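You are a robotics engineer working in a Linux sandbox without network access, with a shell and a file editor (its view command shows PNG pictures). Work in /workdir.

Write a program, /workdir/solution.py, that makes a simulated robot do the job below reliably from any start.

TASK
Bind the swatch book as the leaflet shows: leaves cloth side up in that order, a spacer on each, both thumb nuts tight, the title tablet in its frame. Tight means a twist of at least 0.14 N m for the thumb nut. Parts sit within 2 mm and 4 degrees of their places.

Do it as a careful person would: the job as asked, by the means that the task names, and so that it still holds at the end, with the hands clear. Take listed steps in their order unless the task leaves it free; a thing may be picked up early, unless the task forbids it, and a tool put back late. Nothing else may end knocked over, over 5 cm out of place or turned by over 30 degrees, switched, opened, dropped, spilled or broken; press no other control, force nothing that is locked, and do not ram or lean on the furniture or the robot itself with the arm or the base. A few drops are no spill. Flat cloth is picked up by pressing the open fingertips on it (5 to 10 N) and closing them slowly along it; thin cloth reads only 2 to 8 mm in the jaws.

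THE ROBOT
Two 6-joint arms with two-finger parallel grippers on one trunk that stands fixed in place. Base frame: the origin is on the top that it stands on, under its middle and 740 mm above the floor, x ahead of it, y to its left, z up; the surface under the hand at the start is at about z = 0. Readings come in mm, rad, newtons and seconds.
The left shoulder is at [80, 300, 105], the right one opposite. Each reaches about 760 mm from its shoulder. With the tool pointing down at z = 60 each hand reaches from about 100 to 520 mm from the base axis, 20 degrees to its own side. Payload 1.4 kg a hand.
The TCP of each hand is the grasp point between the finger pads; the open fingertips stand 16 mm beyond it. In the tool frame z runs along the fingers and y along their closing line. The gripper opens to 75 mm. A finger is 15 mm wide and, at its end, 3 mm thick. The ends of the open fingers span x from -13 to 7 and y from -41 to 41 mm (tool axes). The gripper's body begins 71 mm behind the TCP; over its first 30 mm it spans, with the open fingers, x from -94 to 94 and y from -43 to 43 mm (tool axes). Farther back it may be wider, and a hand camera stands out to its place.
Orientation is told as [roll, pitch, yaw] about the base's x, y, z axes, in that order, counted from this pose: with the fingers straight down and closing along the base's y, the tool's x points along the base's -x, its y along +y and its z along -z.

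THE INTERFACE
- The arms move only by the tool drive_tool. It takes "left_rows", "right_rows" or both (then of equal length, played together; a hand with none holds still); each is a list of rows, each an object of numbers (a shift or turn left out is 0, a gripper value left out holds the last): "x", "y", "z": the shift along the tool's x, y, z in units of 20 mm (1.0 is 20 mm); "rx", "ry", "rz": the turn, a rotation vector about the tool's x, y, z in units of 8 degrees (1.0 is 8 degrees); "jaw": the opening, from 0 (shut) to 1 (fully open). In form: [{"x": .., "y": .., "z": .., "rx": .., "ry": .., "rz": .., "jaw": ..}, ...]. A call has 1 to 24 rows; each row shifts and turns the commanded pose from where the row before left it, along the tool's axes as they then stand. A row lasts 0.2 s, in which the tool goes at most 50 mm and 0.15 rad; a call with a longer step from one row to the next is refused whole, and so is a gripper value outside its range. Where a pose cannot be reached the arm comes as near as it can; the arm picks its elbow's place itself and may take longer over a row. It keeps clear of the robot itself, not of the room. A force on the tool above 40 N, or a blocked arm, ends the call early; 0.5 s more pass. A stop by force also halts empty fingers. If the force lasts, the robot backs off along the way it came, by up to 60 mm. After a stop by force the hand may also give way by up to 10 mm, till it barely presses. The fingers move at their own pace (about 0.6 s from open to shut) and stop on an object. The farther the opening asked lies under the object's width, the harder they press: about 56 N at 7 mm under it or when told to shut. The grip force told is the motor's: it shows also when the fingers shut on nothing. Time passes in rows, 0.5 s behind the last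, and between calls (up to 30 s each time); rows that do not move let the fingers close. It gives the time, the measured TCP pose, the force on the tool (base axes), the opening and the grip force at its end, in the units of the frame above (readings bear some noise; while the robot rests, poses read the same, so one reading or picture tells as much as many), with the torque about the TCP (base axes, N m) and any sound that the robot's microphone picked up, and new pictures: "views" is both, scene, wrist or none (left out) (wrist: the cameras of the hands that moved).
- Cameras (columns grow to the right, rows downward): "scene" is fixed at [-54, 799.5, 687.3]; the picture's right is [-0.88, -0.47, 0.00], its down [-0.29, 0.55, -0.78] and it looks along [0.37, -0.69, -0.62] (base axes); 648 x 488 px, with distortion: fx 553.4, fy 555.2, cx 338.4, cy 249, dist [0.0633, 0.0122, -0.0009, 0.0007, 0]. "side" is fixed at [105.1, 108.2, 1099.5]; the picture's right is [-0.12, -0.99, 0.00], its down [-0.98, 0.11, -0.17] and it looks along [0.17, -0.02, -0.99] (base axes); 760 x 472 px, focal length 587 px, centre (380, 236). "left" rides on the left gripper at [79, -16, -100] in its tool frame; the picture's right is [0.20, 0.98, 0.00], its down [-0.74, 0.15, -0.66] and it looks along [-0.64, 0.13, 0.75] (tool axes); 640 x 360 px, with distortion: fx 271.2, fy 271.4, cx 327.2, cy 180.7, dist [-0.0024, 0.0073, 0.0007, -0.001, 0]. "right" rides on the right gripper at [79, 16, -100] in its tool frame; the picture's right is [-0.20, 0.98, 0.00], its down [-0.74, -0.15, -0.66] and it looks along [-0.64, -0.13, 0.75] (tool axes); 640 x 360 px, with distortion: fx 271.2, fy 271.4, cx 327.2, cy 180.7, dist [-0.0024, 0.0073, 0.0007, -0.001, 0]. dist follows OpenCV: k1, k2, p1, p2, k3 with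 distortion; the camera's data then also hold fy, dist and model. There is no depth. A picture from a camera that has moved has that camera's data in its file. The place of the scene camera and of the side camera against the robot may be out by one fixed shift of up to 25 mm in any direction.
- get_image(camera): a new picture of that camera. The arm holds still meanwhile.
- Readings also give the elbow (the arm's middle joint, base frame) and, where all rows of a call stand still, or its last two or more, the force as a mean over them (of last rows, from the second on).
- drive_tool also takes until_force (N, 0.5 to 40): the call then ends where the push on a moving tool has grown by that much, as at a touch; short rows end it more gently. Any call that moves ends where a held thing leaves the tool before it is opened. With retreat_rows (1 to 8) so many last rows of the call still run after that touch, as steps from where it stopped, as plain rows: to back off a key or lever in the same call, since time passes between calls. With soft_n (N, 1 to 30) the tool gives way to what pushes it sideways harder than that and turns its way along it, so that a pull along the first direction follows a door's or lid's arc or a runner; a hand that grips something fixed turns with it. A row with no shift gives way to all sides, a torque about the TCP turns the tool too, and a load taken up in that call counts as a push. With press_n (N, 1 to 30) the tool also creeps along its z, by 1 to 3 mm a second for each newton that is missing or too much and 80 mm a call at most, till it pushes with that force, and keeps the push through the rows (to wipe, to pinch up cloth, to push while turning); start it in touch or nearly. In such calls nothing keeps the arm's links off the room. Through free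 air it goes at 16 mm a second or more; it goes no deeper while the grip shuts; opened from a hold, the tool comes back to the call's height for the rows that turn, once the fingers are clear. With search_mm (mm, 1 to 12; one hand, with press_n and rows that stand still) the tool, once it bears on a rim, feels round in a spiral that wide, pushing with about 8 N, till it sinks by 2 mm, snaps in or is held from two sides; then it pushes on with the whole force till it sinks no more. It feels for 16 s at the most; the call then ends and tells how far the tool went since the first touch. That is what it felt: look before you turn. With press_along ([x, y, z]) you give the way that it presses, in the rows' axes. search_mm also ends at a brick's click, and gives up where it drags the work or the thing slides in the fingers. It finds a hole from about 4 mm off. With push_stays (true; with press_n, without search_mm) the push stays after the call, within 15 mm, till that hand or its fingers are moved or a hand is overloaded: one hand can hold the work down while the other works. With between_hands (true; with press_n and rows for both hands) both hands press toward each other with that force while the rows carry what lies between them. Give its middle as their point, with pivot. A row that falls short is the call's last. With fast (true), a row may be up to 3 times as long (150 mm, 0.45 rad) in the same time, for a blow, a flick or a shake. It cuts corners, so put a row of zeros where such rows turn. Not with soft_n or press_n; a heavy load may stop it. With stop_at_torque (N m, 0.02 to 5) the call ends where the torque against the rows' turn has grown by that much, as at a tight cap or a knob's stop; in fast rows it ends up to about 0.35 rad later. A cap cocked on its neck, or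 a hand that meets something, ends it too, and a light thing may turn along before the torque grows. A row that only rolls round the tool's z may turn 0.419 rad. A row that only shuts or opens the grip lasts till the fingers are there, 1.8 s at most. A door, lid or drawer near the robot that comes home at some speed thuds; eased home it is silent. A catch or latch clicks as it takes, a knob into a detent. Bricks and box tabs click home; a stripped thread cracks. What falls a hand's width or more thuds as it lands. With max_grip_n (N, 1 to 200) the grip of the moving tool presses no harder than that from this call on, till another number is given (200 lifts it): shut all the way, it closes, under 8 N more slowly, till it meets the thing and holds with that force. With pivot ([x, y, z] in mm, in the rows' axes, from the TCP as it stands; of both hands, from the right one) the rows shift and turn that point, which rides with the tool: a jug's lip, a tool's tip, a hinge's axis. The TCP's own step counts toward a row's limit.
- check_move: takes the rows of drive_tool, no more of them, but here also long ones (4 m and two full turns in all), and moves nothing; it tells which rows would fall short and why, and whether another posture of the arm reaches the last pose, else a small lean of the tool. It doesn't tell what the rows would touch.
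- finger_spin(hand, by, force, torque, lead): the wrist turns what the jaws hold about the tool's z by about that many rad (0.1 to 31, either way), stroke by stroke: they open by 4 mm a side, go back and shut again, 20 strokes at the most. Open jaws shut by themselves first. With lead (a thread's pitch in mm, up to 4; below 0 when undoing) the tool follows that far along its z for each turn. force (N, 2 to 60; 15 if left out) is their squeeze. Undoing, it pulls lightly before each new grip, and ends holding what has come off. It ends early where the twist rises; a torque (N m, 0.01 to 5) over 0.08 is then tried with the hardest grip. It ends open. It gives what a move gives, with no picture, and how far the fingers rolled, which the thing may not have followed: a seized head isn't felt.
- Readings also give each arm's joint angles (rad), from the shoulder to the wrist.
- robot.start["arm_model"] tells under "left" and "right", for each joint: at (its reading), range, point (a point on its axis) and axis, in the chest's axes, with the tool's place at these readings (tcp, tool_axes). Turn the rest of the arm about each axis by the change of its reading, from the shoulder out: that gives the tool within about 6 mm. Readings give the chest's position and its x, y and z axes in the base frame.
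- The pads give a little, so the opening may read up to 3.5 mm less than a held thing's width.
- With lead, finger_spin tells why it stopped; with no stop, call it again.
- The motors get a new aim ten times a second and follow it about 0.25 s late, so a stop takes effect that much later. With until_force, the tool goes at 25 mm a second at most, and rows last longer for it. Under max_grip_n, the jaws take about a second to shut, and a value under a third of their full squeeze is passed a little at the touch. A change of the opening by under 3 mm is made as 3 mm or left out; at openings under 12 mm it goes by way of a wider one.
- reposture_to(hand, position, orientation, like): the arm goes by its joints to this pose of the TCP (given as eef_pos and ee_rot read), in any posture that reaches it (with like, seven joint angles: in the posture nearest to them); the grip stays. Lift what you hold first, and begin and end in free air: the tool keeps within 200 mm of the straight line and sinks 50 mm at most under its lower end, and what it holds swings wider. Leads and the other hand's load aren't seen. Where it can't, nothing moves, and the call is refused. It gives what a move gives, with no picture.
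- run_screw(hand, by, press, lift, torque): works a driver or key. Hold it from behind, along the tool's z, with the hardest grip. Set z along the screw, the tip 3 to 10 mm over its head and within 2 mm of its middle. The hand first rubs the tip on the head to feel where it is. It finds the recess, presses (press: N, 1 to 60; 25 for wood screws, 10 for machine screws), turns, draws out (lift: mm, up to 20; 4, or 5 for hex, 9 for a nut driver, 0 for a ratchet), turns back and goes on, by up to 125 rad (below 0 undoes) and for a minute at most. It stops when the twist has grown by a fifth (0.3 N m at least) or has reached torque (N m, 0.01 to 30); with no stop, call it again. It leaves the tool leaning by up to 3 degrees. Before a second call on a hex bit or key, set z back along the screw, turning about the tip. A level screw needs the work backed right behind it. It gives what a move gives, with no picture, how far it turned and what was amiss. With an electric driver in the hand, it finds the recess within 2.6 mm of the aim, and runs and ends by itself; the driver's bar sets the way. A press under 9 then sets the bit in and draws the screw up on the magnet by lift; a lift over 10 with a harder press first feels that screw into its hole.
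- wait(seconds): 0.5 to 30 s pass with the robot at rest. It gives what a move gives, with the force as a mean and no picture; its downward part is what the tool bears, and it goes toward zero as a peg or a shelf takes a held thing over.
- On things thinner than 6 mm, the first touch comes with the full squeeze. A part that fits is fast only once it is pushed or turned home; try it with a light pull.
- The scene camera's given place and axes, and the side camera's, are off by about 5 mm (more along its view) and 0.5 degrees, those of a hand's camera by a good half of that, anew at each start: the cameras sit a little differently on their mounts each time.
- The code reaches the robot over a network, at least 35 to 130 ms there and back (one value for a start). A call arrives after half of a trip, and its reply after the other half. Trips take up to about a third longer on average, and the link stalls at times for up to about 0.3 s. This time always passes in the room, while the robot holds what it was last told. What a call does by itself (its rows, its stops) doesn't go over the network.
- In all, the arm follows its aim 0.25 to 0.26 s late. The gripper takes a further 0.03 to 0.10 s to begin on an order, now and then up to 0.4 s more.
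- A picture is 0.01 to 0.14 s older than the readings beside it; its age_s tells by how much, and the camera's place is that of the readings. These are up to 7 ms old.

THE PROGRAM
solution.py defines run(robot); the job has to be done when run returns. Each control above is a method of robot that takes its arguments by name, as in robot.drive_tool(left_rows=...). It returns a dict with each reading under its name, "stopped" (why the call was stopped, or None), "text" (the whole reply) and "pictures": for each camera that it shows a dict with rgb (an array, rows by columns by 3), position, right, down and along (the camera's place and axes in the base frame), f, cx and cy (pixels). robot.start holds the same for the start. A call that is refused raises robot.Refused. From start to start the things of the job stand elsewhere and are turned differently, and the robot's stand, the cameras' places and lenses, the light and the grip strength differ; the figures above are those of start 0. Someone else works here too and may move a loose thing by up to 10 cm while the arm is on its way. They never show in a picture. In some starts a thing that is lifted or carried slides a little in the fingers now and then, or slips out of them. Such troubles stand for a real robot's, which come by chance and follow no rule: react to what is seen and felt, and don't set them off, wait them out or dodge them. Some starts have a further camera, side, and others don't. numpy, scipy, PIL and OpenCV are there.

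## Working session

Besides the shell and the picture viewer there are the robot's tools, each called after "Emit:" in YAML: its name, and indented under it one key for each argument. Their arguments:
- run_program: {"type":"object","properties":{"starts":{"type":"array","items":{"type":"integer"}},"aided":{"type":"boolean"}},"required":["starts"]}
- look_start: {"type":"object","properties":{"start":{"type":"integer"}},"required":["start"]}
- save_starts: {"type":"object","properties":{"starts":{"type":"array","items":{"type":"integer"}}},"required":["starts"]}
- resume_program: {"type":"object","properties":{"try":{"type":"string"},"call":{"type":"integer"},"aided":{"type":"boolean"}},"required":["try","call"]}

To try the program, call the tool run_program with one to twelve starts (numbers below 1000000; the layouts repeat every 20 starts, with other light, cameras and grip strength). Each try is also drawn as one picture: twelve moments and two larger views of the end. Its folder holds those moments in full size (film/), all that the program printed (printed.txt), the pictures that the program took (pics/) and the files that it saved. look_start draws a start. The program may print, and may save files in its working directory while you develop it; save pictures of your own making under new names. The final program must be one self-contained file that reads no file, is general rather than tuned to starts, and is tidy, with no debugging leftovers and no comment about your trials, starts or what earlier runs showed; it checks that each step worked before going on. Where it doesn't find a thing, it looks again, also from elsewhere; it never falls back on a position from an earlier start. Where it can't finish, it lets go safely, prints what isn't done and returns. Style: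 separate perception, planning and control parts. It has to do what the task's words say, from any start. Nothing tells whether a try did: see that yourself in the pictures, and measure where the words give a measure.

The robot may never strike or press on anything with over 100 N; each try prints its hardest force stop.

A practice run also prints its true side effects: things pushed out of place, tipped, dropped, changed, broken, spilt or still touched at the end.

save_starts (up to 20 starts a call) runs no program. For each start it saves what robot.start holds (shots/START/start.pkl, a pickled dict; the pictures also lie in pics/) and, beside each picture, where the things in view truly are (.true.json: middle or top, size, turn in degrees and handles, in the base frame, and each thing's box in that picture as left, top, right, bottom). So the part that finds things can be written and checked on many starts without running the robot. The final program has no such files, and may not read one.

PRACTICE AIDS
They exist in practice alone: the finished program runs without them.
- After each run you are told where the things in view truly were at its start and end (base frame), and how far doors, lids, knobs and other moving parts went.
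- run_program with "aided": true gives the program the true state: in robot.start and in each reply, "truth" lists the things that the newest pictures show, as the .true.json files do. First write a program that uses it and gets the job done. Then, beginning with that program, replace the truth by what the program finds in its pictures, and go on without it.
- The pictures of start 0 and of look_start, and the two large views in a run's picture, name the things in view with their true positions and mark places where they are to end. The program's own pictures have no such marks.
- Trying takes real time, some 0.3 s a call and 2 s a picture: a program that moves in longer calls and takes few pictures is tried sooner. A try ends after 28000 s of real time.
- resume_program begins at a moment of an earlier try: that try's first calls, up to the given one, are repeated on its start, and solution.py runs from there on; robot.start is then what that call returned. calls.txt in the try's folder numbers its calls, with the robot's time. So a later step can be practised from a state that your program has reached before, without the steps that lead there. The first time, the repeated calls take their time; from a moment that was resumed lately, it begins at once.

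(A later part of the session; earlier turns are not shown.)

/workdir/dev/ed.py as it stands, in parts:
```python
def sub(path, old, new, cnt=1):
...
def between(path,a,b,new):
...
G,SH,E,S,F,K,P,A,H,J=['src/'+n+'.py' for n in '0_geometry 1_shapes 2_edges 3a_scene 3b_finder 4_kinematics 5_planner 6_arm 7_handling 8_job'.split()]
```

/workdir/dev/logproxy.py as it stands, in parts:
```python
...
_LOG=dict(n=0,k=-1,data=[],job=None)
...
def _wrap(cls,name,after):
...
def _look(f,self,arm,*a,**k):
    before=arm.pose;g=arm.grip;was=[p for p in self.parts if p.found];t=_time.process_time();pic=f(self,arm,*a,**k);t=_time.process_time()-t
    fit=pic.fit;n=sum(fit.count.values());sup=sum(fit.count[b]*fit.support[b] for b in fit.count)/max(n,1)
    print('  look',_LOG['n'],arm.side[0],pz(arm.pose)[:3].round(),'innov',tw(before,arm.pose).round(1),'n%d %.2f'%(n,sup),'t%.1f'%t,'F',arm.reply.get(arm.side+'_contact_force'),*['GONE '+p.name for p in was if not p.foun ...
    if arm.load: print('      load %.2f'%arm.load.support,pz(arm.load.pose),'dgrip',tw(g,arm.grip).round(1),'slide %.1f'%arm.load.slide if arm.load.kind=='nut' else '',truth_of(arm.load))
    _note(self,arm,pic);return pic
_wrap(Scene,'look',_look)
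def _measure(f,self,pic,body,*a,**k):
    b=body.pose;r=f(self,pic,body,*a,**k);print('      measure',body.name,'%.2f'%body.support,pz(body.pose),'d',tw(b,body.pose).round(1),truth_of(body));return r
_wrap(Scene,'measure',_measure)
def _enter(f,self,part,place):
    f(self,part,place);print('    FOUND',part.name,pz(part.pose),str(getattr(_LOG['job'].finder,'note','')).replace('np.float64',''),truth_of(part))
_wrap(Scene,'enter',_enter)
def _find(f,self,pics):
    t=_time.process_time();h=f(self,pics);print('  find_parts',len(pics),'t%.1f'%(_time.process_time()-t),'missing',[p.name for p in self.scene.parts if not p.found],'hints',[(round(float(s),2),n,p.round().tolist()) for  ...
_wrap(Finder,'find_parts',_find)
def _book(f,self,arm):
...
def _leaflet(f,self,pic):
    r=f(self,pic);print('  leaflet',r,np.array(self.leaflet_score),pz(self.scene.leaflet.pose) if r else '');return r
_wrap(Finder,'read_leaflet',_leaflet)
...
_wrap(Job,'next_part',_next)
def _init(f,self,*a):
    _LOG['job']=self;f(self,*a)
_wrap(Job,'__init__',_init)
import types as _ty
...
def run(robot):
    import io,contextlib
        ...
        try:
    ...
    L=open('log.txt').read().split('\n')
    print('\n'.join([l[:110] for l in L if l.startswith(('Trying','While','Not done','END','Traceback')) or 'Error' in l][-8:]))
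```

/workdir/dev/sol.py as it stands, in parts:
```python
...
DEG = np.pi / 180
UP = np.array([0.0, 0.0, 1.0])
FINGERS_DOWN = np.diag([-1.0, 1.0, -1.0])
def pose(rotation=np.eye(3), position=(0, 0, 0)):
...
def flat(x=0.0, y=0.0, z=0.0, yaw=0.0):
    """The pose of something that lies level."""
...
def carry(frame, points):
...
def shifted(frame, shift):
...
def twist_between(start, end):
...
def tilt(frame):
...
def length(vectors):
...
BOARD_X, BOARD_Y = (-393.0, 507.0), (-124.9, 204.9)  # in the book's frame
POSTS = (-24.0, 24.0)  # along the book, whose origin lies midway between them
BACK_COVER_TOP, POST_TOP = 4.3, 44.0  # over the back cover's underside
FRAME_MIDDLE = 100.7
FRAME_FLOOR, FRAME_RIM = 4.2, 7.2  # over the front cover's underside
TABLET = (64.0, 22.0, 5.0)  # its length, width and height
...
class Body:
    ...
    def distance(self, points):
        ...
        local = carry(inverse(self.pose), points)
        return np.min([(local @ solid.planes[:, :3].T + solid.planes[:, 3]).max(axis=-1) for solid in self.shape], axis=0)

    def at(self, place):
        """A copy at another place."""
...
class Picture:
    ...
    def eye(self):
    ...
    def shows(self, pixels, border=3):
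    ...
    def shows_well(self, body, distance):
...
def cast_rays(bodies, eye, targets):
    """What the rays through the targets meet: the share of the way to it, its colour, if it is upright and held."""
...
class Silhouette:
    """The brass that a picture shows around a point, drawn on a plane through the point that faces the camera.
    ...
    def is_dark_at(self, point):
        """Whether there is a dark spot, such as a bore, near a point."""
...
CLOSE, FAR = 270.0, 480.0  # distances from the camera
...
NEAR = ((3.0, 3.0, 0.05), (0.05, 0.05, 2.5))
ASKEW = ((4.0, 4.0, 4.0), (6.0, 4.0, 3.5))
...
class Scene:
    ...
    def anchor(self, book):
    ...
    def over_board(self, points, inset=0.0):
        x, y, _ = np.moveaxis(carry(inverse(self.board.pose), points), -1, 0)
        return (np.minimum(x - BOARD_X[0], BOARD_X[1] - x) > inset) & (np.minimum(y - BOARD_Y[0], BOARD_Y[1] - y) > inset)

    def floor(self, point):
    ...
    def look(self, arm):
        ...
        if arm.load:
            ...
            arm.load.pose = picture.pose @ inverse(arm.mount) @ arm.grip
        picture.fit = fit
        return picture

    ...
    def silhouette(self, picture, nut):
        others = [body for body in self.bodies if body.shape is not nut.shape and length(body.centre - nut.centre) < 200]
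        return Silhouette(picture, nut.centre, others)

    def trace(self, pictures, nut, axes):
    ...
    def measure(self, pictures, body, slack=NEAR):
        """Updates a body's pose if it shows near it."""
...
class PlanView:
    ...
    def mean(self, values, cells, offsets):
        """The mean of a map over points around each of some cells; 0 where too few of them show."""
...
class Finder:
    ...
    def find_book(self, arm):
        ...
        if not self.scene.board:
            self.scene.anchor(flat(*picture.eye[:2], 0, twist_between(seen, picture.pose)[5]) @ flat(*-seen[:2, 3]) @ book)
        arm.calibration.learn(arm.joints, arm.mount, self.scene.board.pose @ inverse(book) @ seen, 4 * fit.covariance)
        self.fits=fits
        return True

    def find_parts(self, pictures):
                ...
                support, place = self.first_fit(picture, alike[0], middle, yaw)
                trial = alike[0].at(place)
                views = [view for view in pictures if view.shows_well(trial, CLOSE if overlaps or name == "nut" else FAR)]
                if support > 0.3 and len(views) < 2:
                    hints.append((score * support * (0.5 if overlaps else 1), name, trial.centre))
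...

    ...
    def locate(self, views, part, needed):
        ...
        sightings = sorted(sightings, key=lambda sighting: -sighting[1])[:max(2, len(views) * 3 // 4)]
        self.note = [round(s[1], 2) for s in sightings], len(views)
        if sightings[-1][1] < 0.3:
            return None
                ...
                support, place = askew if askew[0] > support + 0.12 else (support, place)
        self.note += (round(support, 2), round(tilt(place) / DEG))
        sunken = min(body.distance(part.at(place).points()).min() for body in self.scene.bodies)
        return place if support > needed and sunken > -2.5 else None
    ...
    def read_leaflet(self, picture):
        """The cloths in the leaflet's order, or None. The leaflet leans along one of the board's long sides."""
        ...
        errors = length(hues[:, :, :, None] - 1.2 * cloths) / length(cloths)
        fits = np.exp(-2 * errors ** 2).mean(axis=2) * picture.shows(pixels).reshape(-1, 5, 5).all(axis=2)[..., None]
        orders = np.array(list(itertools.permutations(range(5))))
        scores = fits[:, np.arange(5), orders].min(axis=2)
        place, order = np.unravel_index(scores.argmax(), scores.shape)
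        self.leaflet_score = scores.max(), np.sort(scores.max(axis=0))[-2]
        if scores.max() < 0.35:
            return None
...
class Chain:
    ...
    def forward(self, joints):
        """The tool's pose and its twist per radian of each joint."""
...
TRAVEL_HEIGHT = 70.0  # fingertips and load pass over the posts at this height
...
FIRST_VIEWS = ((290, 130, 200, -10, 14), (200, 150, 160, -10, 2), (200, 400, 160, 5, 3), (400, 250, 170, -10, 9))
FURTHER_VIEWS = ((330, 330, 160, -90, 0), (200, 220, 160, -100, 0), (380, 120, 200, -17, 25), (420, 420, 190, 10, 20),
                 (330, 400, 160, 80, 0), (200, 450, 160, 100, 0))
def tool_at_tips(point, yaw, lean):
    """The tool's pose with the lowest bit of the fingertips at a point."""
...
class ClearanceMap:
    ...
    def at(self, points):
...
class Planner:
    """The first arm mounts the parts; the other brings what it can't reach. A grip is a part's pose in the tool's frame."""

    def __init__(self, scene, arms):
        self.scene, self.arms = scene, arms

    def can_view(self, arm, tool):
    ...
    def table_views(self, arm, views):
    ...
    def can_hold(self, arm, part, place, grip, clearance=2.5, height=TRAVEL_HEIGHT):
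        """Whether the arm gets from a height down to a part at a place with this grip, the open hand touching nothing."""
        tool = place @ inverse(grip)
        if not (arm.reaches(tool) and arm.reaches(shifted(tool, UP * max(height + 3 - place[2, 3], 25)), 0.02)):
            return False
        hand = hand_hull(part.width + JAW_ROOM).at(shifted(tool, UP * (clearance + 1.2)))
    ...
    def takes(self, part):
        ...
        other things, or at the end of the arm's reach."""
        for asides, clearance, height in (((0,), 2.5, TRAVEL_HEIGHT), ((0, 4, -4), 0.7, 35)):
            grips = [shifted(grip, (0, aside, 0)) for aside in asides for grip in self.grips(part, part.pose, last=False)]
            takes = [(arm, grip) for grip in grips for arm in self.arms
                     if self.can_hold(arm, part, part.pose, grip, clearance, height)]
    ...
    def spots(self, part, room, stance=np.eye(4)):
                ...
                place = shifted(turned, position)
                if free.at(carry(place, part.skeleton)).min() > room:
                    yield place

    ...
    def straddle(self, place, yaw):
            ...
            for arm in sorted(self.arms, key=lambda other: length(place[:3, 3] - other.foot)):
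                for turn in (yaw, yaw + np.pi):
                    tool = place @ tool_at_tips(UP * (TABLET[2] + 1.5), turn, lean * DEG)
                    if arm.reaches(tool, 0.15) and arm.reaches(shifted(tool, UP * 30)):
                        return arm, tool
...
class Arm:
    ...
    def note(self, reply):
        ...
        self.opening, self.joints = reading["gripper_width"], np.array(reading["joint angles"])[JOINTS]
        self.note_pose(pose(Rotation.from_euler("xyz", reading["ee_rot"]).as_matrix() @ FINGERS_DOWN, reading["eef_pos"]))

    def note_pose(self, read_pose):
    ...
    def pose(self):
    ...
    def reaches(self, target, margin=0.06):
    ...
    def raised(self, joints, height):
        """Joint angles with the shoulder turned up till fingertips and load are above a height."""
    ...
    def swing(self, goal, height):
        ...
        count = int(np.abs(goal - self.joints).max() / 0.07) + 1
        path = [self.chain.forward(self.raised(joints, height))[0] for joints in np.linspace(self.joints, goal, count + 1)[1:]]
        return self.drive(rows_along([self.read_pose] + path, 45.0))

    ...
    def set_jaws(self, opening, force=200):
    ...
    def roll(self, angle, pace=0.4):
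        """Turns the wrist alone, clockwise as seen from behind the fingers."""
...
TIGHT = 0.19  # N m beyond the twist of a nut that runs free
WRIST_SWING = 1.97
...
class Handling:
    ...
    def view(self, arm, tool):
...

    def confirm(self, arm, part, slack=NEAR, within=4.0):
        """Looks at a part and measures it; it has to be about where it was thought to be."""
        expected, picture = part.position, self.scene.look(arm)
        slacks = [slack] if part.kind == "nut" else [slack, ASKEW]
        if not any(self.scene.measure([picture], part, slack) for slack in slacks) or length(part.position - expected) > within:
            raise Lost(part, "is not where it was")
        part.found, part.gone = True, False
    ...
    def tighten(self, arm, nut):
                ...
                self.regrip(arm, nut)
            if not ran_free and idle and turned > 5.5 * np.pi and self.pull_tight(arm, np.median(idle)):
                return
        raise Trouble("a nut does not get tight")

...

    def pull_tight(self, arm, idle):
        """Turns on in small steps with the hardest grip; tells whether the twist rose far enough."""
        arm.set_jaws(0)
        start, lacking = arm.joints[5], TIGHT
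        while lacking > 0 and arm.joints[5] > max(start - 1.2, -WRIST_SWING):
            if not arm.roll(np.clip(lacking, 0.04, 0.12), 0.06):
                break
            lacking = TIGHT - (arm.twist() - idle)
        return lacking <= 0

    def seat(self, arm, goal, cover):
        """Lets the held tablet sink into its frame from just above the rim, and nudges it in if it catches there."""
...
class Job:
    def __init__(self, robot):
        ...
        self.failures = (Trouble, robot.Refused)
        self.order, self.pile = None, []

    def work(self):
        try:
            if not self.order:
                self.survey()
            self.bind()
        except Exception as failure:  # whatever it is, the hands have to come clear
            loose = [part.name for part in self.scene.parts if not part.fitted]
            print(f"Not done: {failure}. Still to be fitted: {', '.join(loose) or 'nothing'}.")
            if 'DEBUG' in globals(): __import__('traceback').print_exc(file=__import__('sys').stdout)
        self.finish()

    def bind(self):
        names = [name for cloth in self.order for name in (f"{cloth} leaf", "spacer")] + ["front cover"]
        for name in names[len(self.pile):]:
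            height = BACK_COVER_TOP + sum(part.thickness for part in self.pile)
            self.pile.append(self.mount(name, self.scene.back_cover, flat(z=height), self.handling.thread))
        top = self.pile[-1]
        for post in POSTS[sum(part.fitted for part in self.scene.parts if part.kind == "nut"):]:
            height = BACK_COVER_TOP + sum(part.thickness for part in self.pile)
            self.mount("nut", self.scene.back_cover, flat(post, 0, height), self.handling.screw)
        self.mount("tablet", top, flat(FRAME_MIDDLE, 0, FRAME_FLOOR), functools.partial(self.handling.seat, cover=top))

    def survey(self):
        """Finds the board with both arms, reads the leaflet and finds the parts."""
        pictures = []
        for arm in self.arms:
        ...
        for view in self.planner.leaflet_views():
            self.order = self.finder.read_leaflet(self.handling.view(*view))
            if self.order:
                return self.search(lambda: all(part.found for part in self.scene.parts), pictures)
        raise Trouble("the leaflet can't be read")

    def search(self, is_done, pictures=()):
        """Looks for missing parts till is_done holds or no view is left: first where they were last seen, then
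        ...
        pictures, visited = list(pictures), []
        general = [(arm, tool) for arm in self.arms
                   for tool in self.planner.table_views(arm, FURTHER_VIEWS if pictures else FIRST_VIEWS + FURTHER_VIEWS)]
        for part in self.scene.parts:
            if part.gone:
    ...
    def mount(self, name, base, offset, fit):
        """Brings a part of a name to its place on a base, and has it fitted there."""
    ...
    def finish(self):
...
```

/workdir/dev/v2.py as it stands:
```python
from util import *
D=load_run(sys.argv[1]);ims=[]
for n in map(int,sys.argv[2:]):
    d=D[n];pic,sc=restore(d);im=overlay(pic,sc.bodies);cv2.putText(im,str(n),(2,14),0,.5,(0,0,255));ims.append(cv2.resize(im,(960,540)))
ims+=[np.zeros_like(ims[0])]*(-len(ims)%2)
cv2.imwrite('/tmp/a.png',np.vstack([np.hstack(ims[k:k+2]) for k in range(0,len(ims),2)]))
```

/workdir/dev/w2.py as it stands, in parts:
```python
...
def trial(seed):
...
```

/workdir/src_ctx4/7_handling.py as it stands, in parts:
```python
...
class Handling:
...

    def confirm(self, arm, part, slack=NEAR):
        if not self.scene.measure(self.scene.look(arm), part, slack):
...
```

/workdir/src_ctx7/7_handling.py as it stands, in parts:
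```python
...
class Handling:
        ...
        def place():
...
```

```bash
cd /workdir && cat src/2_edges.py src/4_kinematics.py; cat build.py dev/ed.py
```

```text
# ======================================================================================================
# Perception: fitting bodies and the camera to the edges in a picture
# ======================================================================================================

# Relative changes of R, G and B as brightness and two hues; shadows hardly change the hues.
OPPONENT = np.array([[1 / 3, 1 / 3, 1 / 3], [0.9, 0.0, -0.9], [-0.5, 1.0, -0.5]])
LIGHTINGS = ((0.4, 1.0), (0.9, 1.0), (0.7, 0.45))  # how bright upright faces, and a held body, may be
FARTHEST = 600.0  # edges beyond this distance are not used
GAMMA = 1.7  # edges blur evenly in RGB values raised to this power


class Picture:
    """A hand camera's picture. Its pose has x to the right, y down and z along the view."""

    def __init__(self, data, place):
        self.rgb = data["rgb"].astype(np.float32)
        self.focal = np.array([data["f"], data.get("fy", data["f"])])
        self.centre = np.array([data["cx"], data["cy"]])
        self.distortion = np.array(data.get("dist", np.zeros(5)), float)
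        self.pose = place
        self.covered = np.zeros(self.rgb.shape[:2], np.uint8)
        self.plan = None

    @property
    def eye(self):
        return self.pose[:3, 3]

    def project(self, points):
        """Pixels of points; those behind the camera or far aside land outside the picture."""
        local = (points - self.eye) @ self.pose[:3, :3]
        depth = np.maximum(local[..., 2], 1e-3)
        x, y = np.clip(local[..., 0] / depth, -2, 2), np.clip(local[..., 1] / depth, -2, 2)
        k1, k2, p1, p2, k3 = self.distortion
        r2 = x * x + y * y
        gain = 1 + r2 * (k1 + r2 * (k2 + r2 * k3))
        bent = [x * gain + 2 * p1 * x * y + p2 * (r2 + 2 * x * x), y * gain + p1 * (r2 + 2 * y * y) + 2 * p2 * x * y]
        return np.stack(bent, axis=-1) * self.focal + self.centre

    def cover(self, body, margin):
        """Marks the pixels that a body, the hand, takes up."""
        self.covered[:] = 0
        for solid in body.shape:
            outline = cv2.convexHull(self.project(carry(body.pose, solid.corners)).round().astype(np.int32))
            cv2.fillConvexPoly(self.covered, outline, 1)
        self.covered = cv2.dilate(self.covered, np.ones((2 * margin + 1,) * 2, np.uint8))

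    def shows(self, pixels, border=3):
        size = np.array(self.covered.shape[::-1])
        inside = np.all((pixels >= border) & (pixels <= size - 1 - border), axis=-1)
        nearest = np.clip(pixels, 0, size - 1).astype(int)
        return inside & (self.covered[nearest[..., 1], nearest[..., 0]] == 0)

    def shows_well(self, body, distance):
        return length(body.centre - self.eye) < distance and self.shows(self.project(body.points())).mean() > 0.6

    def colours(self, pixels):
        """Colours at a two-dimensional array of pixels."""
        pixels = pixels.astype(np.float32)
        return cv2.remap(self.rgb, pixels[..., 0], pixels[..., 1], cv2.INTER_LINEAR, borderMode=cv2.BORDER_REPLICATE)


def cast_rays(bodies, eye, targets):
    """What the rays through the targets meet: the share of the way to it, its colour, if it is upright and held."""
    rays = targets - eye
    way = np.full(len(rays), np.inf)
    colour = np.tile(np.array(COLOURS["table"], float), (len(rays), 1))
    upright, held = np.zeros((2, len(rays)), bool)
    for body in bodies:
        local_eye, local_rays = carry(inverse(body.pose), eye), rays @ body.pose[:3, :3]
        for solid in body.shape:
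            normals = solid.planes[:, :3]
            speed = local_rays @ normals.T
            crossing = -(normals @ local_eye + solid.planes[:, 3]) / np.where(speed == 0, 1e-12, speed)
            entries = np.where(speed < 0, crossing, -np.inf)
            entry, leave = entries.max(axis=1), np.where(speed >= 0, crossing, np.inf).min(axis=1)
            hit = (entry > 0) & (entry < leave) & (entry < way)
            way[hit], colour[hit], held[hit] = entry[hit], COLOURS[solid.colour], body.held
            upright[hit] = (normals @ body.pose[2, :3])[entries[hit].argmax(axis=1)] < 0.5
    return way, colour, upright, held


def edge_points(picture, body, spacing):
    """Points on a body's edges, about spacing pixels apart, and the edges' directions there."""
    eye = carry(inverse(body.pose), picture.eye)
    segments = carry(body.pose, np.vstack([solid.edges(eye) for solid in body.shape if solid.sharp]))
    spans = segments[:, 1] - segments[:, 0]
    sizes = length(spans)
    counts = np.where(sizes < 4, 1, sizes - 2).astype(int) * (sizes > 0.7)
    index = np.repeat(np.arange(len(segments)), counts)
    along = np.arange(len(index)) - np.repeat(np.cumsum(counts) - counts / 2 - 0.5, counts)
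    directions = unit(spans)[index]
    points = segments.mean(axis=1)[index] + along[:, None] * directions
    pixels = picture.project(points)
    steps = np.minimum(length(np.diff(pixels, axis=0, prepend=pixels[:1])), spacing)
    keep = np.diff(np.cumsum(steps) // spacing, prepend=-1) > 0
    keep &= picture.shows(pixels) & (length(points - picture.eye) < FARTHEST)
    return points[keep], directions[keep]


def visible_edges(picture, bodies, scene, spacing):
    """For points on the edges that should show: where they are, whose they are, their colour steps under each
    lighting, their pixels, the normals there, and how many pixels a shift moves them along these."""
    found = [edge_points(picture, body, spacing * min(1.0, body.size / 60)) for body in bodies]
    owner = np.concatenate([np.full(len(points), k) for k, (points, _) in enumerate(found)])
    points, directions = (np.vstack(column) for column in zip(*found))
    distance = length(points - picture.eye)
    aside = unit(np.cross(points - picture.eye, directions)) * (0.8 * distance / picture.focal[0])[:, None]
    met = cast_rays(scene, picture.eye, np.vstack([points, points + aside, points - aside]))
    way, colour, upright, held = (value.reshape(3, len(points), *value.shape[1:]) for value in met)
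    steps = []
    for side_light, hand_light in LIGHTINGS:
        _, ahead, behind = colour * (np.where(upright, side_light, 1.0) * np.where(held, hand_light, 1.0))[..., None]
        steps.append((ahead - behind) / ((ahead + behind) / 2 + 8) @ OPPONENT.T)
    steps = np.stack(steps, axis=1)
    mirrored = np.all(colour[1:] == COLOURS["brass"], axis=(0, 2))  # brass on brass shows only reflections
    keep = ((1 - way[0]) * distance < 0.15) & (length(steps).max(axis=1) > 0.12) & ~mirrored
    points = points[keep]
    pixels = picture.project(points)
    slopes = np.stack([picture.project(points + 0.01 * axis) - pixels for axis in np.eye(3)], axis=1) / 0.01
    normals = unit(np.einsum("nij,ni->nj", slopes, directions[keep]))[:, ::-1] * (-1, 1)
    normals *= np.sign(np.einsum("nij,ni,nj->n", slopes, aside[keep], normals))[:, None]
    return points, owner[keep], steps[keep], pixels, normals, np.einsum("nij,nj->ni", slopes, normals)


class Outline:
    """The edges of some bodies as they should show in some pictures."""

    def __init__(self, pictures, bodies, scene, spacing=5):
        views = [visible_edges(picture, bodies, scene, spacing) for picture in pictures]
        self.views = [(picture, *view[3:5]) for picture, view in zip(pictures, views) if len(view[0])]
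        self.points, self.owner, self.steps, self.pixels, _, self.gains = map(np.concatenate, zip(*views))
        self.sure = length(self.steps).min(axis=1) > 0.15

    def motion(self, origin):
        """How far each point moves across its edge, in pixels, for a twist about origin."""
        return np.hstack([self.gains, np.cross(self.points - origin, self.gains)])

    def evidence(self, reach, step):
        """Offsets across the edges, and how much of the expected colour step is seen at each."""
        offsets = np.arange(-reach - 3, reach + 3 + step / 2, step)
        profiles, shown = [], []
        for picture, pixels, normals in self.views:
            line = pixels[:, None] + offsets[:, None] * normals[:, None]
            tangents = normals[:, None, ::-1] * (1, -1)
            profiles.append(np.mean([picture.colours(line + k * tangents) for k in (-2, -1, 0, 1, 2)], axis=0))
            shown.append(picture.shows(line, border=1))
        profile = (np.concatenate(profiles) + 8) ** GAMMA
        slope = gaussian_filter1d(profile, 0.7 / step, axis=1, order=1) / step / GAMMA
        seen = slope / gaussian_filter1d(profile, 3 / step, axis=1) @ OPPONENT.T / 0.36
        sizes = np.maximum(length(self.steps), 0.25)
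        share = (np.einsum("nsc,nhc->nsh", seen, unit(self.steps)) / np.minimum(sizes, 0.8)[:, None]).max(axis=2)
        keep = np.abs(offsets) <= reach + 1e-6
        return offsets[keep], (share * np.concatenate(shown))[:, keep]

    def matches(self, reach):
        """The offset of the nearest good edge at each point, and whether there is one."""
        offsets, share = self.evidence(reach, 0.5)
        peaks = (share[:, 1:-1] >= share[:, :-2]) & (share[:, 1:-1] > share[:, 2:])
        merit = peaks * np.minimum(share[:, 1:-1], 1) * np.exp(-0.5 * (offsets[1:-1] / (0.6 * reach)) ** 2)
        best, rows = merit.argmax(axis=1) + 1, np.arange(len(share))
        before, peak, after = share[rows, best - 1], share[rows, best], share[rows, best + 1]
        offset = offsets[best] + 0.25 * (before - after) / np.minimum(before - 2 * peak + after, -1e-6)
        found = (peak > 0.25) & peaks[rows, best - 1]
        return np.where(found, offset, 0.0), found


def search_twist(outline, motion, covariance, rng):
    """The twist that lays the outline on the most edges, by drawing ever closer samples from the prior."""
    width = np.percentile(np.sqrt(np.einsum("ni,ij,nj->n", motion, covariance, motion)), 75)
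    reach = int(np.clip(3 * width + 2, 4, 45))
    _, share = outline.evidence(reach, 1.0)
    share = np.pad(np.clip(2 * share - 0.2, 0, 1), ((0, 0), (1, 1)))
    rows, information = np.arange(len(share)), np.linalg.inv(covariance)
    mean, scatter = np.zeros(6), covariance * 1.5
    for blur in np.geomspace(max(width / 3, 0.8), 0.6, int(5 + min(width, 7))):
        smooth = gaussian_filter1d(share, blur, axis=1, mode="constant") * np.sqrt(blur)
        twists = mean + rng.standard_normal((1500, 6)) @ np.linalg.cholesky(scatter + 1e-5 * covariance).T
        columns = np.clip((twists @ motion.T + reach + 1.5).astype(int), 0, share.shape[1] - 1)
        score = smooth[rows, columns].sum(axis=1) - 0.4 * np.einsum("ki,ij,kj->k", twists, information, twists)
        best = twists[np.argsort(-score)[:40]]
        mean, scatter = best.mean(axis=0), np.cov(best.T) * 1.6
    return mean


class Fit:
    """Moves the bodies with slack, and the camera of the first picture, till the edges agree with the pictures."""

    def __init__(self, pictures, covariance, bodies, scene=None):
        self.pictures, self.picture, self.bodies, self.scene = pictures, pictures[0], bodies, scene or bodies
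        self.rng = np.random.default_rng(0)
        self.camera_prior = self.picture.pose, covariance
        self.priors = {body: (self.own_pose(body), spread(body.pose, *body.slack)) for body in bodies if body.slack}
        self.covariance = covariance
        self.support, self.count = {}, {}

    def own_pose(self, body):
        """A held body's prior rides with the camera."""
        return inverse(self.picture.pose) @ body.pose if body.held else body.pose

    def prior_pose(self, body):
        return self.picture.pose @ self.priors[body][0] if body.held else self.priors[body][0]

    def move_camera(self, twist):
        before = self.picture.pose
        self.picture.pose = nudged(before, twist)
        for body in self.scene:
            if body.held:
                body.pose = self.picture.pose @ inverse(before) @ body.pose

    def search_camera(self, landmarks, scale=1.0):
        outline = Outline(self.pictures, landmarks, self.scene, spacing=8)
        if len(outline.points) >= 15:
            motion = -outline.motion(self.picture.eye)
            self.move_camera(search_twist(outline, motion, self.camera_prior[1] * scale ** 2, self.rng))

    def search_body(self, body, scale=1.0):
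        outline = Outline(self.pictures, [body], self.scene)
        if len(outline.points) >= 8:
            motion = outline.motion(body.position)
            body.pose = nudged(body.pose, search_twist(outline, motion, self.priors[body][1] * scale ** 2, self.rng))

    def refine(self, reaches=(3.0, 2.0, 2.0)):
        """Robust Gauss-Newton steps on all poses together. Notes the share of each body's edges that was seen."""
        free = list(self.priors)
        held = np.array([body.held for body in self.bodies])
        prior = np.zeros((6 + 6 * len(free),) * 2)
        for k, covariance in enumerate([self.camera_prior[1]] + [self.priors[body][1] for body in free]):
            prior[6 * k:6 * k + 6, 6 * k:6 * k + 6] = np.linalg.inv(covariance)
        self.support, self.count = dict.fromkeys(self.bodies, 0.0), dict.fromkeys(self.bodies, 0)
        for reach in reaches:
            outline = Outline(self.pictures, self.bodies, self.scene)
            if len(outline.points) == 0:
                return
            offset, found = outline.matches(reach)
            owned = {body: outline.owner == k for k, body in enumerate(self.bodies)}
            motion = np.hstack([-outline.motion(self.picture.eye) * ~held[outline.owner, None]]
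                               + [outline.motion(body.position) * owned[body][:, None] for body in free])
            pull = prior @ np.concatenate([twist_between(self.picture.pose, self.camera_prior[0])]
                                          + [twist_between(body.pose, self.prior_pose(body)) for body in free])
            step = np.zeros(len(prior))
            for scale in (1.5, 0.8, 0.5, 0.5):
                weight = found / (1 + ((offset - motion @ step) / scale) ** 2) / 0.8 ** 2
                information = motion.T @ (motion * weight[:, None]) + prior
                step = np.linalg.solve(information, motion.T @ (weight * offset) + pull)
            self.move_camera(step[:6])
            for k, body in enumerate(free, start=1):
                body.pose = nudged(body.pose, step[6 * k:6 * k + 6])
            agrees = found & (np.abs(offset - motion @ step) < 1.0)
            for body, mine in owned.items():
                self.count[body] = np.sum(mine & outline.sure)
                self.support[body] = np.sum(mine & outline.sure & agrees) / max(self.count[body], 1)
            self.covariance = np.linalg.inv(information)[:6, :6]


class Silhouette:
    """The brass that a picture shows around a point, drawn on a plane through the point that faces the camera.
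    Where other brass is known to be, nothing counts."""

    CELL, REACH = 0.5, 17.0

    def __init__(self, picture, point, others):
        self.eye, self.point = picture.eye, point
        self.axes = np.linalg.svd((point - self.eye)[None])[2][1:]
        steps = np.arange(-self.REACH, self.REACH + self.CELL / 2, self.CELL)
        self.grid = np.stack(np.meshgrid(steps, steps, indexing="ij"), axis=-1)
        pixels = picture.project(point + self.grid @ self.axes)
        self.red, _, blue = np.moveaxis(picture.colours(pixels) + 8, -1, 0)
        self.shown = picture.shows(pixels, border=1)
        self.shown &= ~binary_dilation(self.draw(others) > 0, iterations=3)
        warmth = (self.red - blue) / (self.red + blue)
        outer = (length(self.grid) > 14) & (self.shown | (self.shown.mean() < 0.2))
        brass = warmth > 0.6 * np.percentile(warmth[length(self.grid) < 8], 60) + 0.4 * np.median(warmth[outer])
        glint = self.red > 1.15 * np.percentile(self.red[outer], 90)
        self.mask = binary_opening(binary_fill_holes(binary_closing(brass | glint)), np.ones((5, 5))) & self.shown

    def project(self, points):
        rays, sight = points - self.eye, self.point - self.eye
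        return (rays * (sight @ sight / np.maximum(rays @ sight, 1))[..., None] - sight) @ self.axes.T

    def draw(self, bodies, shift=0.0):
        """The share of each cell that the brass of these bodies takes up."""
        canvas = np.zeros(np.multiply(self.shown.shape, 4), np.uint8)
        for body in bodies:
            for solid in body.shape:
                if solid.colour == "brass":
                    cells = (self.project(carry(body.pose, solid.corners)) + shift + self.REACH) / self.CELL
                    corners = np.clip(cells[:, ::-1] * 4 + 1.5, -1e4, 1e4).round().astype(np.int32)
                    cv2.fillConvexPoly(canvas, cv2.convexHull(corners), 255)
        return cv2.resize(canvas, self.shown.shape, interpolation=cv2.INTER_AREA) / 255 * self.shown

    def miss(self, body):
        """The way from the middle of a body's silhouette to that of the brass."""
        drawn, seen = (np.tensordot(mask, self.grid, 2) / max(mask.sum(), 1) for mask in (self.draw([body]), self.mask))
        return seen - drawn

    def overlap(self, body):
        """How well a body covers the brass once their middles are laid together: 1 at best, less if little shows."""
        drawn = self.draw([body], self.miss(body))
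        return np.minimum(drawn, self.mask).sum() / max(np.maximum(drawn, self.mask).sum(), 200 / self.CELL ** 2)

    def is_dark_at(self, point):
        """Whether there is a dark spot, such as a bore, near a point."""
        distance = length(self.grid - self.project(point))
        around = np.median(self.red[(distance > 4) & (distance < 6)])
        return cv2.GaussianBlur(self.red, (0, 0), 2)[distance < 3.5].min() < 0.45 * around


# ======================================================================================================
# Planning: where an arm can go, and where it truly is
# ======================================================================================================

JOINTS = [0, 1, 3, 4, 5, 6]  # of the seven readings, those of real joints


class Chain:
    """An arm's kinematics as the robot tells them."""

    def __init__(self, model, chest):
        self.home, self.limits = np.array(model["at"])[JOINTS], np.array(model["range"])[JOINTS]
        self.axes, self.points = unit(np.array(model["axis"])[JOINTS]), np.array(model["point"])[JOINTS] + chest
        self.tool = pose(Rotation.from_matrix(np.array(model["tool_axes"]).T).as_matrix(), np.add(model["tcp"], chest))

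    def forward(self, joints):
        """The tool's pose and its twist per radian of each joint."""
        rotation, shift = np.eye(3), np.zeros(3)
        axes, points = np.zeros((2, 6, 3))
        for k, (axis, point, angle) in enumerate(zip(self.axes, self.points, joints - self.home)):
            axes[k], points[k] = rotation @ axis, rotation @ point + shift
            rotation = rotation @ turn(axis * angle)
            shift = points[k] - rotation @ point
        tool = pose(rotation, shift) @ self.tool
        return tool, np.vstack([np.cross(axes, tool[:3, 3] - points).T, axes.T])

    def solve(self, target, seed=None):
        """Joint angles for a pose, regardless of their limits, or None."""
        if seed is None:
            reach = target[:3, 3] - self.points[0]
            bearing = np.arctan2(reach[1], reach[0])
            seed = self.home + np.array([bearing, 0, 0, 0, 0, wrapped(tool_yaw(target) - bearing)]) * self.axes[:, 2]
        joints, weights = np.array(seed, float), np.array([1, 1, 1, 200, 200, 200])
        for _ in range(25):
            tool, jacobian = self.forward(joints)
            error, jacobian = twist_between(tool, target) * weights, jacobian * weights[:, None]
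            if length(error) < 0.01:
                return np.r_[joints[:5], wrapped(joints[5])]
            step = np.linalg.solve(jacobian.T @ jacobian + 25 * np.eye(6), jacobian.T @ error)
            joints += step * min(1, 0.5 / np.abs(step).max())
        return None

    def margin(self, joints):
        """How far the joints are from their limits."""
        return min((joints - self.limits[:, 0]).min(), (self.limits[:, 1] - joints).min())


class Calibration:
    """A Kalman filter for how the tool's true pose differs from what the motors read.

    Its state holds offsets of the joints, a shift of the arm's foot, a twist of the tool, and a last twist
    that holds only near the pose of the latest picture.
    """

    LOCAL = np.array([0.7, 0.7, 0.7, 0.25 * DEG, 0.25 * DEG, 0.25 * DEG])
    PICTURE = np.array([0.15, 0.15, 0.15, 0.05 * DEG, 0.05 * DEG, 0.05 * DEG])

    def __init__(self, chain):
        self.chain, self.state, self.last_fix = chain, np.zeros(21), chain.tool
        joints = np.array([3.5, 1.0, 1.0, 2.5, 2.5, 2.5]) * DEG
        self.covariance = np.diag(np.r_[joints, [25, 25, 8], [0.7] * 3, [0.25 * DEG] * 3, self.LOCAL] ** 2)

    def nearness(self, tool):
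        twist = twist_between(self.last_fix, tool)
        return np.exp(-(length(twist[:3]) + 150 * length(twist[3:])) / 200)

    def lasting(self, joints, state):
        bent = shifted(self.chain.forward(joints + state[:6])[0], state[6:9])
        return bent @ pose(turn(state[12:15]), state[9:12])

    def tool(self, joints):
        tool = self.lasting(joints, self.state)
        return nudged(tool, self.state[15:] * self.nearness(tool))

    def joints_for(self, target, seed=None):
        state = self.state
        bent = nudged(target, -state[15:] * self.nearness(target)) @ inverse(pose(turn(state[12:15]), state[9:12]))
        joints = self.chain.solve(shifted(bent, -state[6:9]), seed)
        return None if joints is None else joints - state[:6]

    def camera(self, joints, mount, state):
        """The camera's pose for a state, and its slopes."""
        poses = [nudged(self.lasting(joints, other), other[15:]) @ mount
                 for other in np.vstack([state, state + 1e-4 * np.eye(21)])]
        return poses[0], np.array([twist_between(poses[0], other) for other in poses[1:]]).T / 1e-4

    def expect(self, joints, mount):
        """Moves the filter to the pose of a new picture; gives the camera's pose and covariance."""
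        tool = self.lasting(joints, self.state)
        kept = np.r_[np.ones(15), np.full(6, self.nearness(tool))]
        self.state, self.last_fix = self.state * kept, tool
        self.covariance = self.covariance * np.outer(kept, kept) + np.diag((1 - kept ** 2) * np.r_[np.zeros(15), self.LOCAL] ** 2)
        camera, slopes = self.camera(joints, mount, self.state)
        return camera, slopes @ self.covariance @ slopes.T + np.diag(self.PICTURE ** 2)

    def learn(self, joints, mount, seen, covariance):
        """Takes in the camera's pose and covariance after a fit that began with what expect gave."""
        state = self.state
        for _ in range(3):
            camera, slopes = self.camera(joints, mount, state)
            expected = slopes @ self.covariance @ slopes.T + np.diag(self.PICTURE ** 2)
            gain = self.covariance @ slopes.T @ np.linalg.inv(expected)
            state = self.state + gain @ (twist_between(camera, seen) + slopes @ (state - self.state))
        self.state, self.covariance = state, self.covariance - gain @ (expected - covariance) @ gain.T
import glob,sys
src=''.join(open(f).read() for f in sorted(glob.glob('/workdir/src/[0-9]*.py')))
open('/workdir/dev/sol.py','w').write(src)
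if len(sys.argv)>1:
    extra='' if sys.argv[1]=='final' else ''.join('\n\n'+open(f).read() for f in sys.argv[1:])
    open('/workdir/solution.py','w').write(src+extra)
def sub(path, old, new, cnt=1):
    path='/workdir/'+path;s=open(path).read(); assert s.count(old)>=1,(path,old); open(path,'w').write(s.replace(old,new,cnt))
def between(path,a,b,new):
    path='/workdir/'+path;s=open(path).read();i=s.index(a);j=s.index(b,i) if b else len(s);open(path,'w').write(s[:i]+new+s[j:])
G,SH,E,S,F,K,P,A,H,J=['src/'+n+'.py' for n in '0_geometry 1_shapes 2_edges 3a_scene 3b_finder 4_kinematics 5_planner 6_arm 7_handling 8_job'.split()]
```

```bash
cd /workdir && cp -r src src_ctx9 && cd dev && cat > /tmp/e1.py <<'EOF'
from ed import *
sub(P,"""                if free.at(carry(place, part.skeleton)).min() > room:
""","""                if all(free.at(carry(place, part.skeleton * (1, share, 1))).min() > room for share in (1, 0.6, 0.2)):
""")
sub(P,"""                for turn in (yaw, yaw + np.pi):
                    tool = place @ tool_at_tips(UP * (TABLET[2] + 1.5), turn, lean * DEG)
""","""                for half in (0, np.pi):
                    tool = place @ tool_at_tips(UP * (TABLET[2] + 1.5), yaw + half, lean * DEG)
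""")
sub(F,"        self.fits=fits\n","")
sub(F,"        self.note = [round(s[1], 2) for s in sightings], len(views)\n","")
sub(F,"        self.note += (round(support, 2), round(tilt(place) / DEG))\n","")
sub(F,"        self.leaflet_score = scores.max(), np.sort(scores.max(axis=0))[-2]\n","")
sub(S,"        picture.fit = fit\n","")
sub(J,"""            if 'DEBUG' in globals(): __import__('traceback').print_exc(file=__import__('sys').stdout)
""","")
sub(H,"""        slacks = [slack] if part.kind == "nut" else [slack, ASKEW]
        if not any(self.scene.measure([picture], part, slack) for slack in slacks) or length(part.position - expected) > within:
""","""        seen = self.scene.measure([picture], part, slack)
        if not seen and part.kind != "nut":
            seen = self.scene.measure([picture], part, ASKEW)
        if not seen or length(part.position - expected) > 4:
""")
sub(H,"def confirm(self, arm, part, slack=NEAR, within=4.0):","def confirm(self, arm, part, slack=NEAR):")
EOF
python /tmp/e1.py; cd ..; grep -n "within" src/*.py; awk 'length>120{print FILENAME": "FNR": "length}' src/*.py; cat dev/w4.py
```

```text
src/5_planner.py:227:        raise Lost(part, "offers no grip within reach")
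src/5_planner.py:247:        raise Lost(nut, "has toppled and offers no grip within reach")
src/6_arm.py:140:        one of them falls within tolerances along the tool's axes."""
src/7_handling.py:64:    def confirm(self, arm, part, slack=NEAR, within=4.0):
src/7_handling.py:68:        if not any(self.scene.measure([picture], part, slack) for slack in slacks) or length(part.position - expected) > within:
src/1_shapes.py: 176: 122
src/3a_scene.py: 56: 122
src/3a_scene.py: 115: 121
src/3b_finder.py: 125: 123
src/3b_finder.py: 146: 122
src/3b_finder.py: 180: 122
src/3b_finder.py: 230: 121
src/4_kinematics.py: 94: 130
src/5_planner.py: 71: 124
src/5_planner.py: 138: 122
src/5_planner.py: 149: 122
src/6_arm.py: 54: 122
src/6_arm.py: 127: 127
src/7_handling.py: 68: 128
src/8_job.py: 64: 121
import re,glob,sys,numpy as np
np.set_printoptions(precision=1,suppress=True,linewidth=200)
num=lambda s:np.array([float(x) for x in re.findall(r'-?\d+\.?\d*',s)])
for f in sorted(glob.glob(f'/workdir/runs/{sys.argv[1]}_*/log.txt')):
    goal=None;D=[]
    for l in open(f):
        if '== screw' in l: goal=num(l[l.index('['):])[:3]+(0,0,21)
        m=re.match(r' +roll \d+ (\S+) \S+ True (\[.*?\]) F (\[.*?\])',l)
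        if m and float(m[1])>3: D.append(np.r_[num(m[2])-goal,num(m[3])])
    if D: D=np.array(D);print(f[14:-8],len(D),'mean',D.mean(0),'sd',D.std(0),'zmax',D[:,2].max().round(1))Traceback (most recent call last):
  File "/tmp/e1.py", line 1, in <module>
    from ed import *
ModuleNotFoundError: No module named 'ed'
```

```bash
cd /workdir/dev && PYTHONPATH=. python /tmp/e1.py && cat > /tmp/e2.py <<'EOF'
from ed import *
sub(SH,"""        return np.min([(local @ solid.planes[:, :3].T + solid.planes[:, 3]).max(axis=-1) for solid in self.shape], axis=0)
""","""        depths = [local @ solid.planes[:, :3].T + solid.planes[:, 3] for solid in self.shape]
        return np.min([depth.max(axis=-1) for depth in depths], axis=0)
""")
sub(S,"""        return (np.minimum(x - BOARD_X[0], BOARD_X[1] - x) > inset) & (np.minimum(y - BOARD_Y[0], BOARD_Y[1] - y) > inset)
""","""        return np.min([x - BOARD_X[0], BOARD_X[1] - x, y - BOARD_Y[0], BOARD_Y[1] - y], axis=0) > inset
""")
sub(S,"""        others = [body for body in self.bodies if body.shape is not nut.shape and length(body.centre - nut.centre) < 200]
        return Silhouette(picture, nut.centre, others)
""","""        near = [body for body in self.bodies if length(body.centre - nut.centre) < 200]
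        return Silhouette(picture, nut.centre, [body for body in near if body.shape is not nut.shape])
""")
sub(F,"""            self.scene.anchor(flat(*picture.eye[:2], 0, twist_between(seen, picture.pose)[5]) @ flat(*-seen[:2, 3]) @ book)
""","""            yaw = twist_between(seen, picture.pose)[5]
            self.scene.anchor(flat(*picture.eye[:2], 0, yaw) @ flat(*-seen[:2, 3]) @ book)
""")
sub(F,"""                trial = alike[0].at(place)
                views = [view for view in pictures if view.shows_well(trial, CLOSE if overlaps or name == "nut" else FAR)]
""","""                trial, distance = alike[0].at(place), CLOSE if overlaps or name == "nut" else FAR
                views = [view for view in pictures if view.shows_well(trial, distance)]
""")
sub(F,"""        fits = np.exp(-2 * errors ** 2).mean(axis=2) * picture.shows(pixels).reshape(-1, 5, 5).all(axis=2)[..., None]
""","""        shown = picture.shows(pixels).reshape(-1, 5, 5).all(axis=2)
        fits = np.exp(-2 * errors ** 2).mean(axis=2) * shown[..., None]
""")
sub(K,"""        self.covariance = self.covariance * np.outer(kept, kept) + np.diag((1 - kept ** 2) * np.r_[np.zeros(15), self.LOCAL] ** 2)
""","""        fresh = (1 - kept ** 2) * np.r_[np.zeros(15), self.LOCAL] ** 2
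        self.covariance = self.covariance * np.outer(kept, kept) + np.diag(fresh)
""")
sub(P,'''    """The first arm mounts the parts; the other brings what it can't reach. A grip is a part's pose in the tool's frame."""
''','''    """The first arm mounts the parts; the other brings what it can't reach.

    A grip is a part's pose in the tool's frame.
    """
''')
sub(P,"""        if not (arm.reaches(tool) and arm.reaches(shifted(tool, UP * max(height + 3 - place[2, 3], 25)), 0.02)):
""","""        over = shifted(tool, UP * max(height + 3 - place[2, 3], 25))
        if not (arm.reaches(tool) and arm.reaches(over, 0.02)):
""")
sub(P,'''        """Whether the arm gets from a height down to a part at a place with this grip, the open hand touching nothing."""
''','''        """Whether the arm gets from a height down to this grip on a part at a place, its hand touching nothing."""
''')
sub(P,"""        for asides, clearance, height in (((0,), 2.5, TRAVEL_HEIGHT), ((0, 4, -4), 0.7, 35)):
            grips = [shifted(grip, (0, aside, 0)) for aside in asides for grip in self.grips(part, part.pose, last=False)]
""","""        centred = self.grips(part, part.pose, last=False)
        for asides, clearance, height in (((0,), 2.5, TRAVEL_HEIGHT), ((0, 4, -4), 0.7, 35)):
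            grips = [shifted(grip, (0, aside, 0)) for aside in asides for grip in centred]
""")
sub(A,"""        self.note_pose(pose(Rotation.from_euler("xyz", reading["ee_rot"]).as_matrix() @ FINGERS_DOWN, reading["eef_pos"]))
""","""        rotation = Rotation.from_euler("xyz", reading["ee_rot"]).as_matrix() @ FINGERS_DOWN
        self.note_pose(pose(rotation, reading["eef_pos"]))
""")
sub(A,"""        path = [self.chain.forward(self.raised(joints, height))[0] for joints in np.linspace(self.joints, goal, count + 1)[1:]]
""","""        steps = np.linspace(self.joints, goal, count + 1)[1:]
        path = [self.chain.forward(self.raised(joints, height))[0] for joints in steps]
""")
sub(J,"""        general = [(arm, tool) for arm in self.arms
                   for tool in self.planner.table_views(arm, FURTHER_VIEWS if pictures else FIRST_VIEWS + FURTHER_VIEWS)]
""","""        unseen = FURTHER_VIEWS if pictures else FIRST_VIEWS + FURTHER_VIEWS
        general = [(arm, tool) for arm in self.arms for tool in self.planner.table_views(arm, unseen)]
""")
EOF
PYTHONPATH=. python /tmp/e2.py; cd ..; awk 'length>120{print FILENAME": "FNR": "$0}' src/*.py
```

```text
src/3b_finder.py: 180:         way = min(cast_rays(self.scene.bodies, picture.eye, point[None])[0][0], picture.eye[2] / (picture.eye - point)[2])
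src/3b_finder.py: 228:                     score += 0.4 * (np.mean([silhouette.is_dark_at(trial.position) for silhouette in silhouettes]) - 0.5)
```

```bash
cd /workdir/dev && cat > /tmp/e3.py <<'EOF'
from ed import *
sub(F,"""        way = min(cast_rays(self.scene.bodies, picture.eye, point[None])[0][0], picture.eye[2] / (picture.eye - point)[2])
""","""        to_table = picture.eye[2] / (picture.eye - point)[2]
        way = min(cast_rays(self.scene.bodies, picture.eye, point[None])[0][0], to_table)
""")
sub(F,"""                    score += 0.4 * (np.mean([silhouette.is_dark_at(trial.position) for silhouette in silhouettes]) - 0.5)
""","""                    bore = np.mean([silhouette.is_dark_at(trial.position) for silhouette in silhouettes])
                    score += 0.4 * (bore - 0.5)
""")
between(J,"        self.order, self.pile = None, []\n","    def survey(self):",'''
    def work(self):
        try:
            self.bind(self.survey())
            print("The book is bound.")
        except Exception as failure:  # whatever it is, the hands have to come clear
            loose = [part.name for part in self.scene.parts if not part.fitted]
            print(f"Not done: {failure}. Still to be fitted: {', '.join(loose) or 'nothing'}.")
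        self.finish()

    def bind(self, order):
        print(f"The leaflet's order is {', '.join(order)}.")
        handling, book, height = self.handling, self.scene.back_cover, BACK_COVER_TOP
        for name in [name for cloth in order for name in (f"{cloth} leaf", "spacer")]:
            height += self.mount(name, book, flat(z=height), handling.thread).thickness
        cover = self.mount("front cover", book, flat(z=height), handling.thread)
        for post in POSTS:
            self.mount("nut", book, flat(post, 0, height + cover.thickness), handling.screw)
        self.mount("tablet", cover, flat(FRAME_MIDDLE, 0, FRAME_FLOOR), functools.partial(handling.seat, cover=cover))

''')
sub(J,'''        """Finds the board with both arms, reads the leaflet and finds the parts."""
''','''        """Finds the board with both arms, reads the leaflet and finds the parts; gives the order of the cloths."""
''')
sub(J,"""            self.order = self.finder.read_leaflet(self.handling.view(*view))
            if self.order:
                return self.search(lambda: all(part.found for part in self.scene.parts), pictures)
""","""            order = self.finder.read_leaflet(self.handling.view(*view))
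            if order:
                self.search(lambda: all(part.found for part in self.scene.parts), pictures)
                return order
""")
sub(H,"""            if not ran_free and idle and turned > 5.5 * np.pi and self.pull_tight(arm, np.median(idle)):
                return
""","""            if not ran_free and idle and turned > 5.5 * np.pi:
                twist = self.pull_tight(arm, np.median(idle))
                if twist >= TIGHT:
                    print(f"A thumb nut is tight at {twist:.2f} N m.")
                    return
""")
between(H,"    def pull_tight(self, arm, idle):","    def seat(",'''    def pull_tight(self, arm, idle):
        """Turns on in small steps with the hardest grip; gives the twist that it reaches beyond the idle one."""
        arm.set_jaws(0)
        start, twist = arm.joints[5], 0.0
        while twist < TIGHT and arm.joints[5] > max(start - 1.2, -WRIST_SWING):
            if not arm.roll(np.clip(TIGHT - twist, 0.04, 0.12), 0.06):
                break
            twist = arm.twist() - idle
        return twist

''')
L='dev/logproxy.py'
sub(L,"fit=pic.fit;","fit=_LOG['fit'];")
sub(L,"_wrap(Scene,'look',_look)\n","""_wrap(Scene,'look',_look)
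def _sc(f,self,*a,**k):
    _LOG['fit']=self;return f(self,*a,**k)
_wrap(Fit,'search_camera',_sc)
for _n in ('bind','survey'):
    def _tr(f,self,*a):
        try: return f(self,*a)
        except Exception: _tb.print_exc(file=_sys.stdout);raise
    _wrap(Job,_n,_tr)
""")
sub(L,"str(getattr(_LOG['job'].finder,'note','')).replace('np.float64',''),","")
sub(L,"np.array(self.leaflet_score),","")
sub(L,"DEBUG=1\n","")
sub(L,"def _init(f,self,*a):\n    _LOG['job']=self;f(self,*a)\n","""def _mount(f,self,name,*a):
    self.cursor+=1
    if self.cursor<=len(self.pile): return self.pile[self.cursor-1]
    r=f(self,name,*a);self.pile.append(r);return r
_wrap(Job,'mount',_mount)
def _survey(f,self):
    self.cursor=0;self.order=self.order or f(self);return self.order
_wrap(Job,'survey',_survey)
def _init(f,self,*a):
    _LOG['job']=self;self.pile=[];self.order=None;f(self,*a)
""")
sub(L,"('Trying','While','Not done','END','Traceback')","('Trying','The ','Not done','END','Traceback','A thumb')")
EOF
PYTHONPATH=. python /tmp/e3.py; cd ..; awk 'length>120{print FILENAME": "FNR": "$0}' src/*.py; python build.py dev/logproxy.py; python - <<'EOF'
import ast,re,collections
s=open('/workdir/dev/sol.py').read()
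t=ast.parse(s)
names=collections.Counter(re.findall(r'[A-Za-z_]\w*',s))
for n in ast.walk(t):
    if isinstance(n,(ast.FunctionDef,ast.ClassDef)) and names[n.name]<2: print('unused',n.name)
    if isinstance(n,ast.Name) and isinstance(n.ctx,ast.Store) and names[n.id]<2: print('unused var',n.id,n.lineno)
    if isinstance(n,ast.Attribute) and isinstance(n.ctx,ast.Store) and len(re.findall(r'\.'+n.attr+r'\b',s))<2: print('unused attr',n.attr,n.lineno)
    if isinstance(n,ast.FunctionDef):
        body=' '.join(ast.unparse(b) for b in n.body)
        for a in n.args.args:
            if a.arg!='self' and not re.search(r'\b'+a.arg+r'\b',body): print('unused arg',n.name,a.arg)
import builtins,symtable
st=symtable.symtable(s,'x','exec');G={x.get_name() for x in st.get_symbols() if x.is_assigned() or x.is_imported() or x.is_namespace()}
def rec(tb):
    for x in tb.get_symbols():
        if x.is_global() and x.get_name() not in G and not hasattr(builtins,x.get_name()): print('undefined',tb.get_name(),x.get_name())
        if tb.get_type()=='function' and x.is_local() and x.get_name() in G: print('shadow',tb.get_name(),x.get_name())
        if tb.get_type()=='function' and x.is_local() and x.is_assigned() and not x.is_referenced() and x.get_name()!='_' and not any(x.get_name() in c.get_identifiers() for c in tb.get_children()): print('unref',tb.get_name(),x.get_name())
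    for c in tb.get_children(): rec(c)
rec(st)
EOF
python -c "import solution"
```

```text
unused run
unused arg edges eye
unused attr pixels 448
unref __init__ on_plane
unref edges a
unref riser_shape half_width
unref hand_shape sections
unref distance local
unref edge_points eye
unref evidence tangents
unref template way
unref template kinds
unref template index
unref candidates reach
unref find_parts distance
unref find_parts lacking
unref fit_stance height
unref read_leaflet foot
unref read_leaflet y
unref read_leaflet z
unref table_views side
unref table_views x
unref table_views y
unref table_views z
unref table_views yaw
unref table_views lean
unref grips stations
unref grips yaws
unref grips leans
unref takes centred
unref takes clearance
unref takes height
unref search unseen
```

```bash
cd /workdir && sed -i 's/self.points, self.owner, self.steps, self.pixels, _, self.gains = /self.points, self.owner, self.steps, _, _, self.gains = /' src/2_edges.py && python build.py dev/logproxy.py && python -c "import solution" && grep -n "\.pixels" src/*.py dev/util.py dev/v2.py dev/v3.py
```

```text
dev/util.py:17:        for p,a,b in zip(o.pixels,off,f):
```

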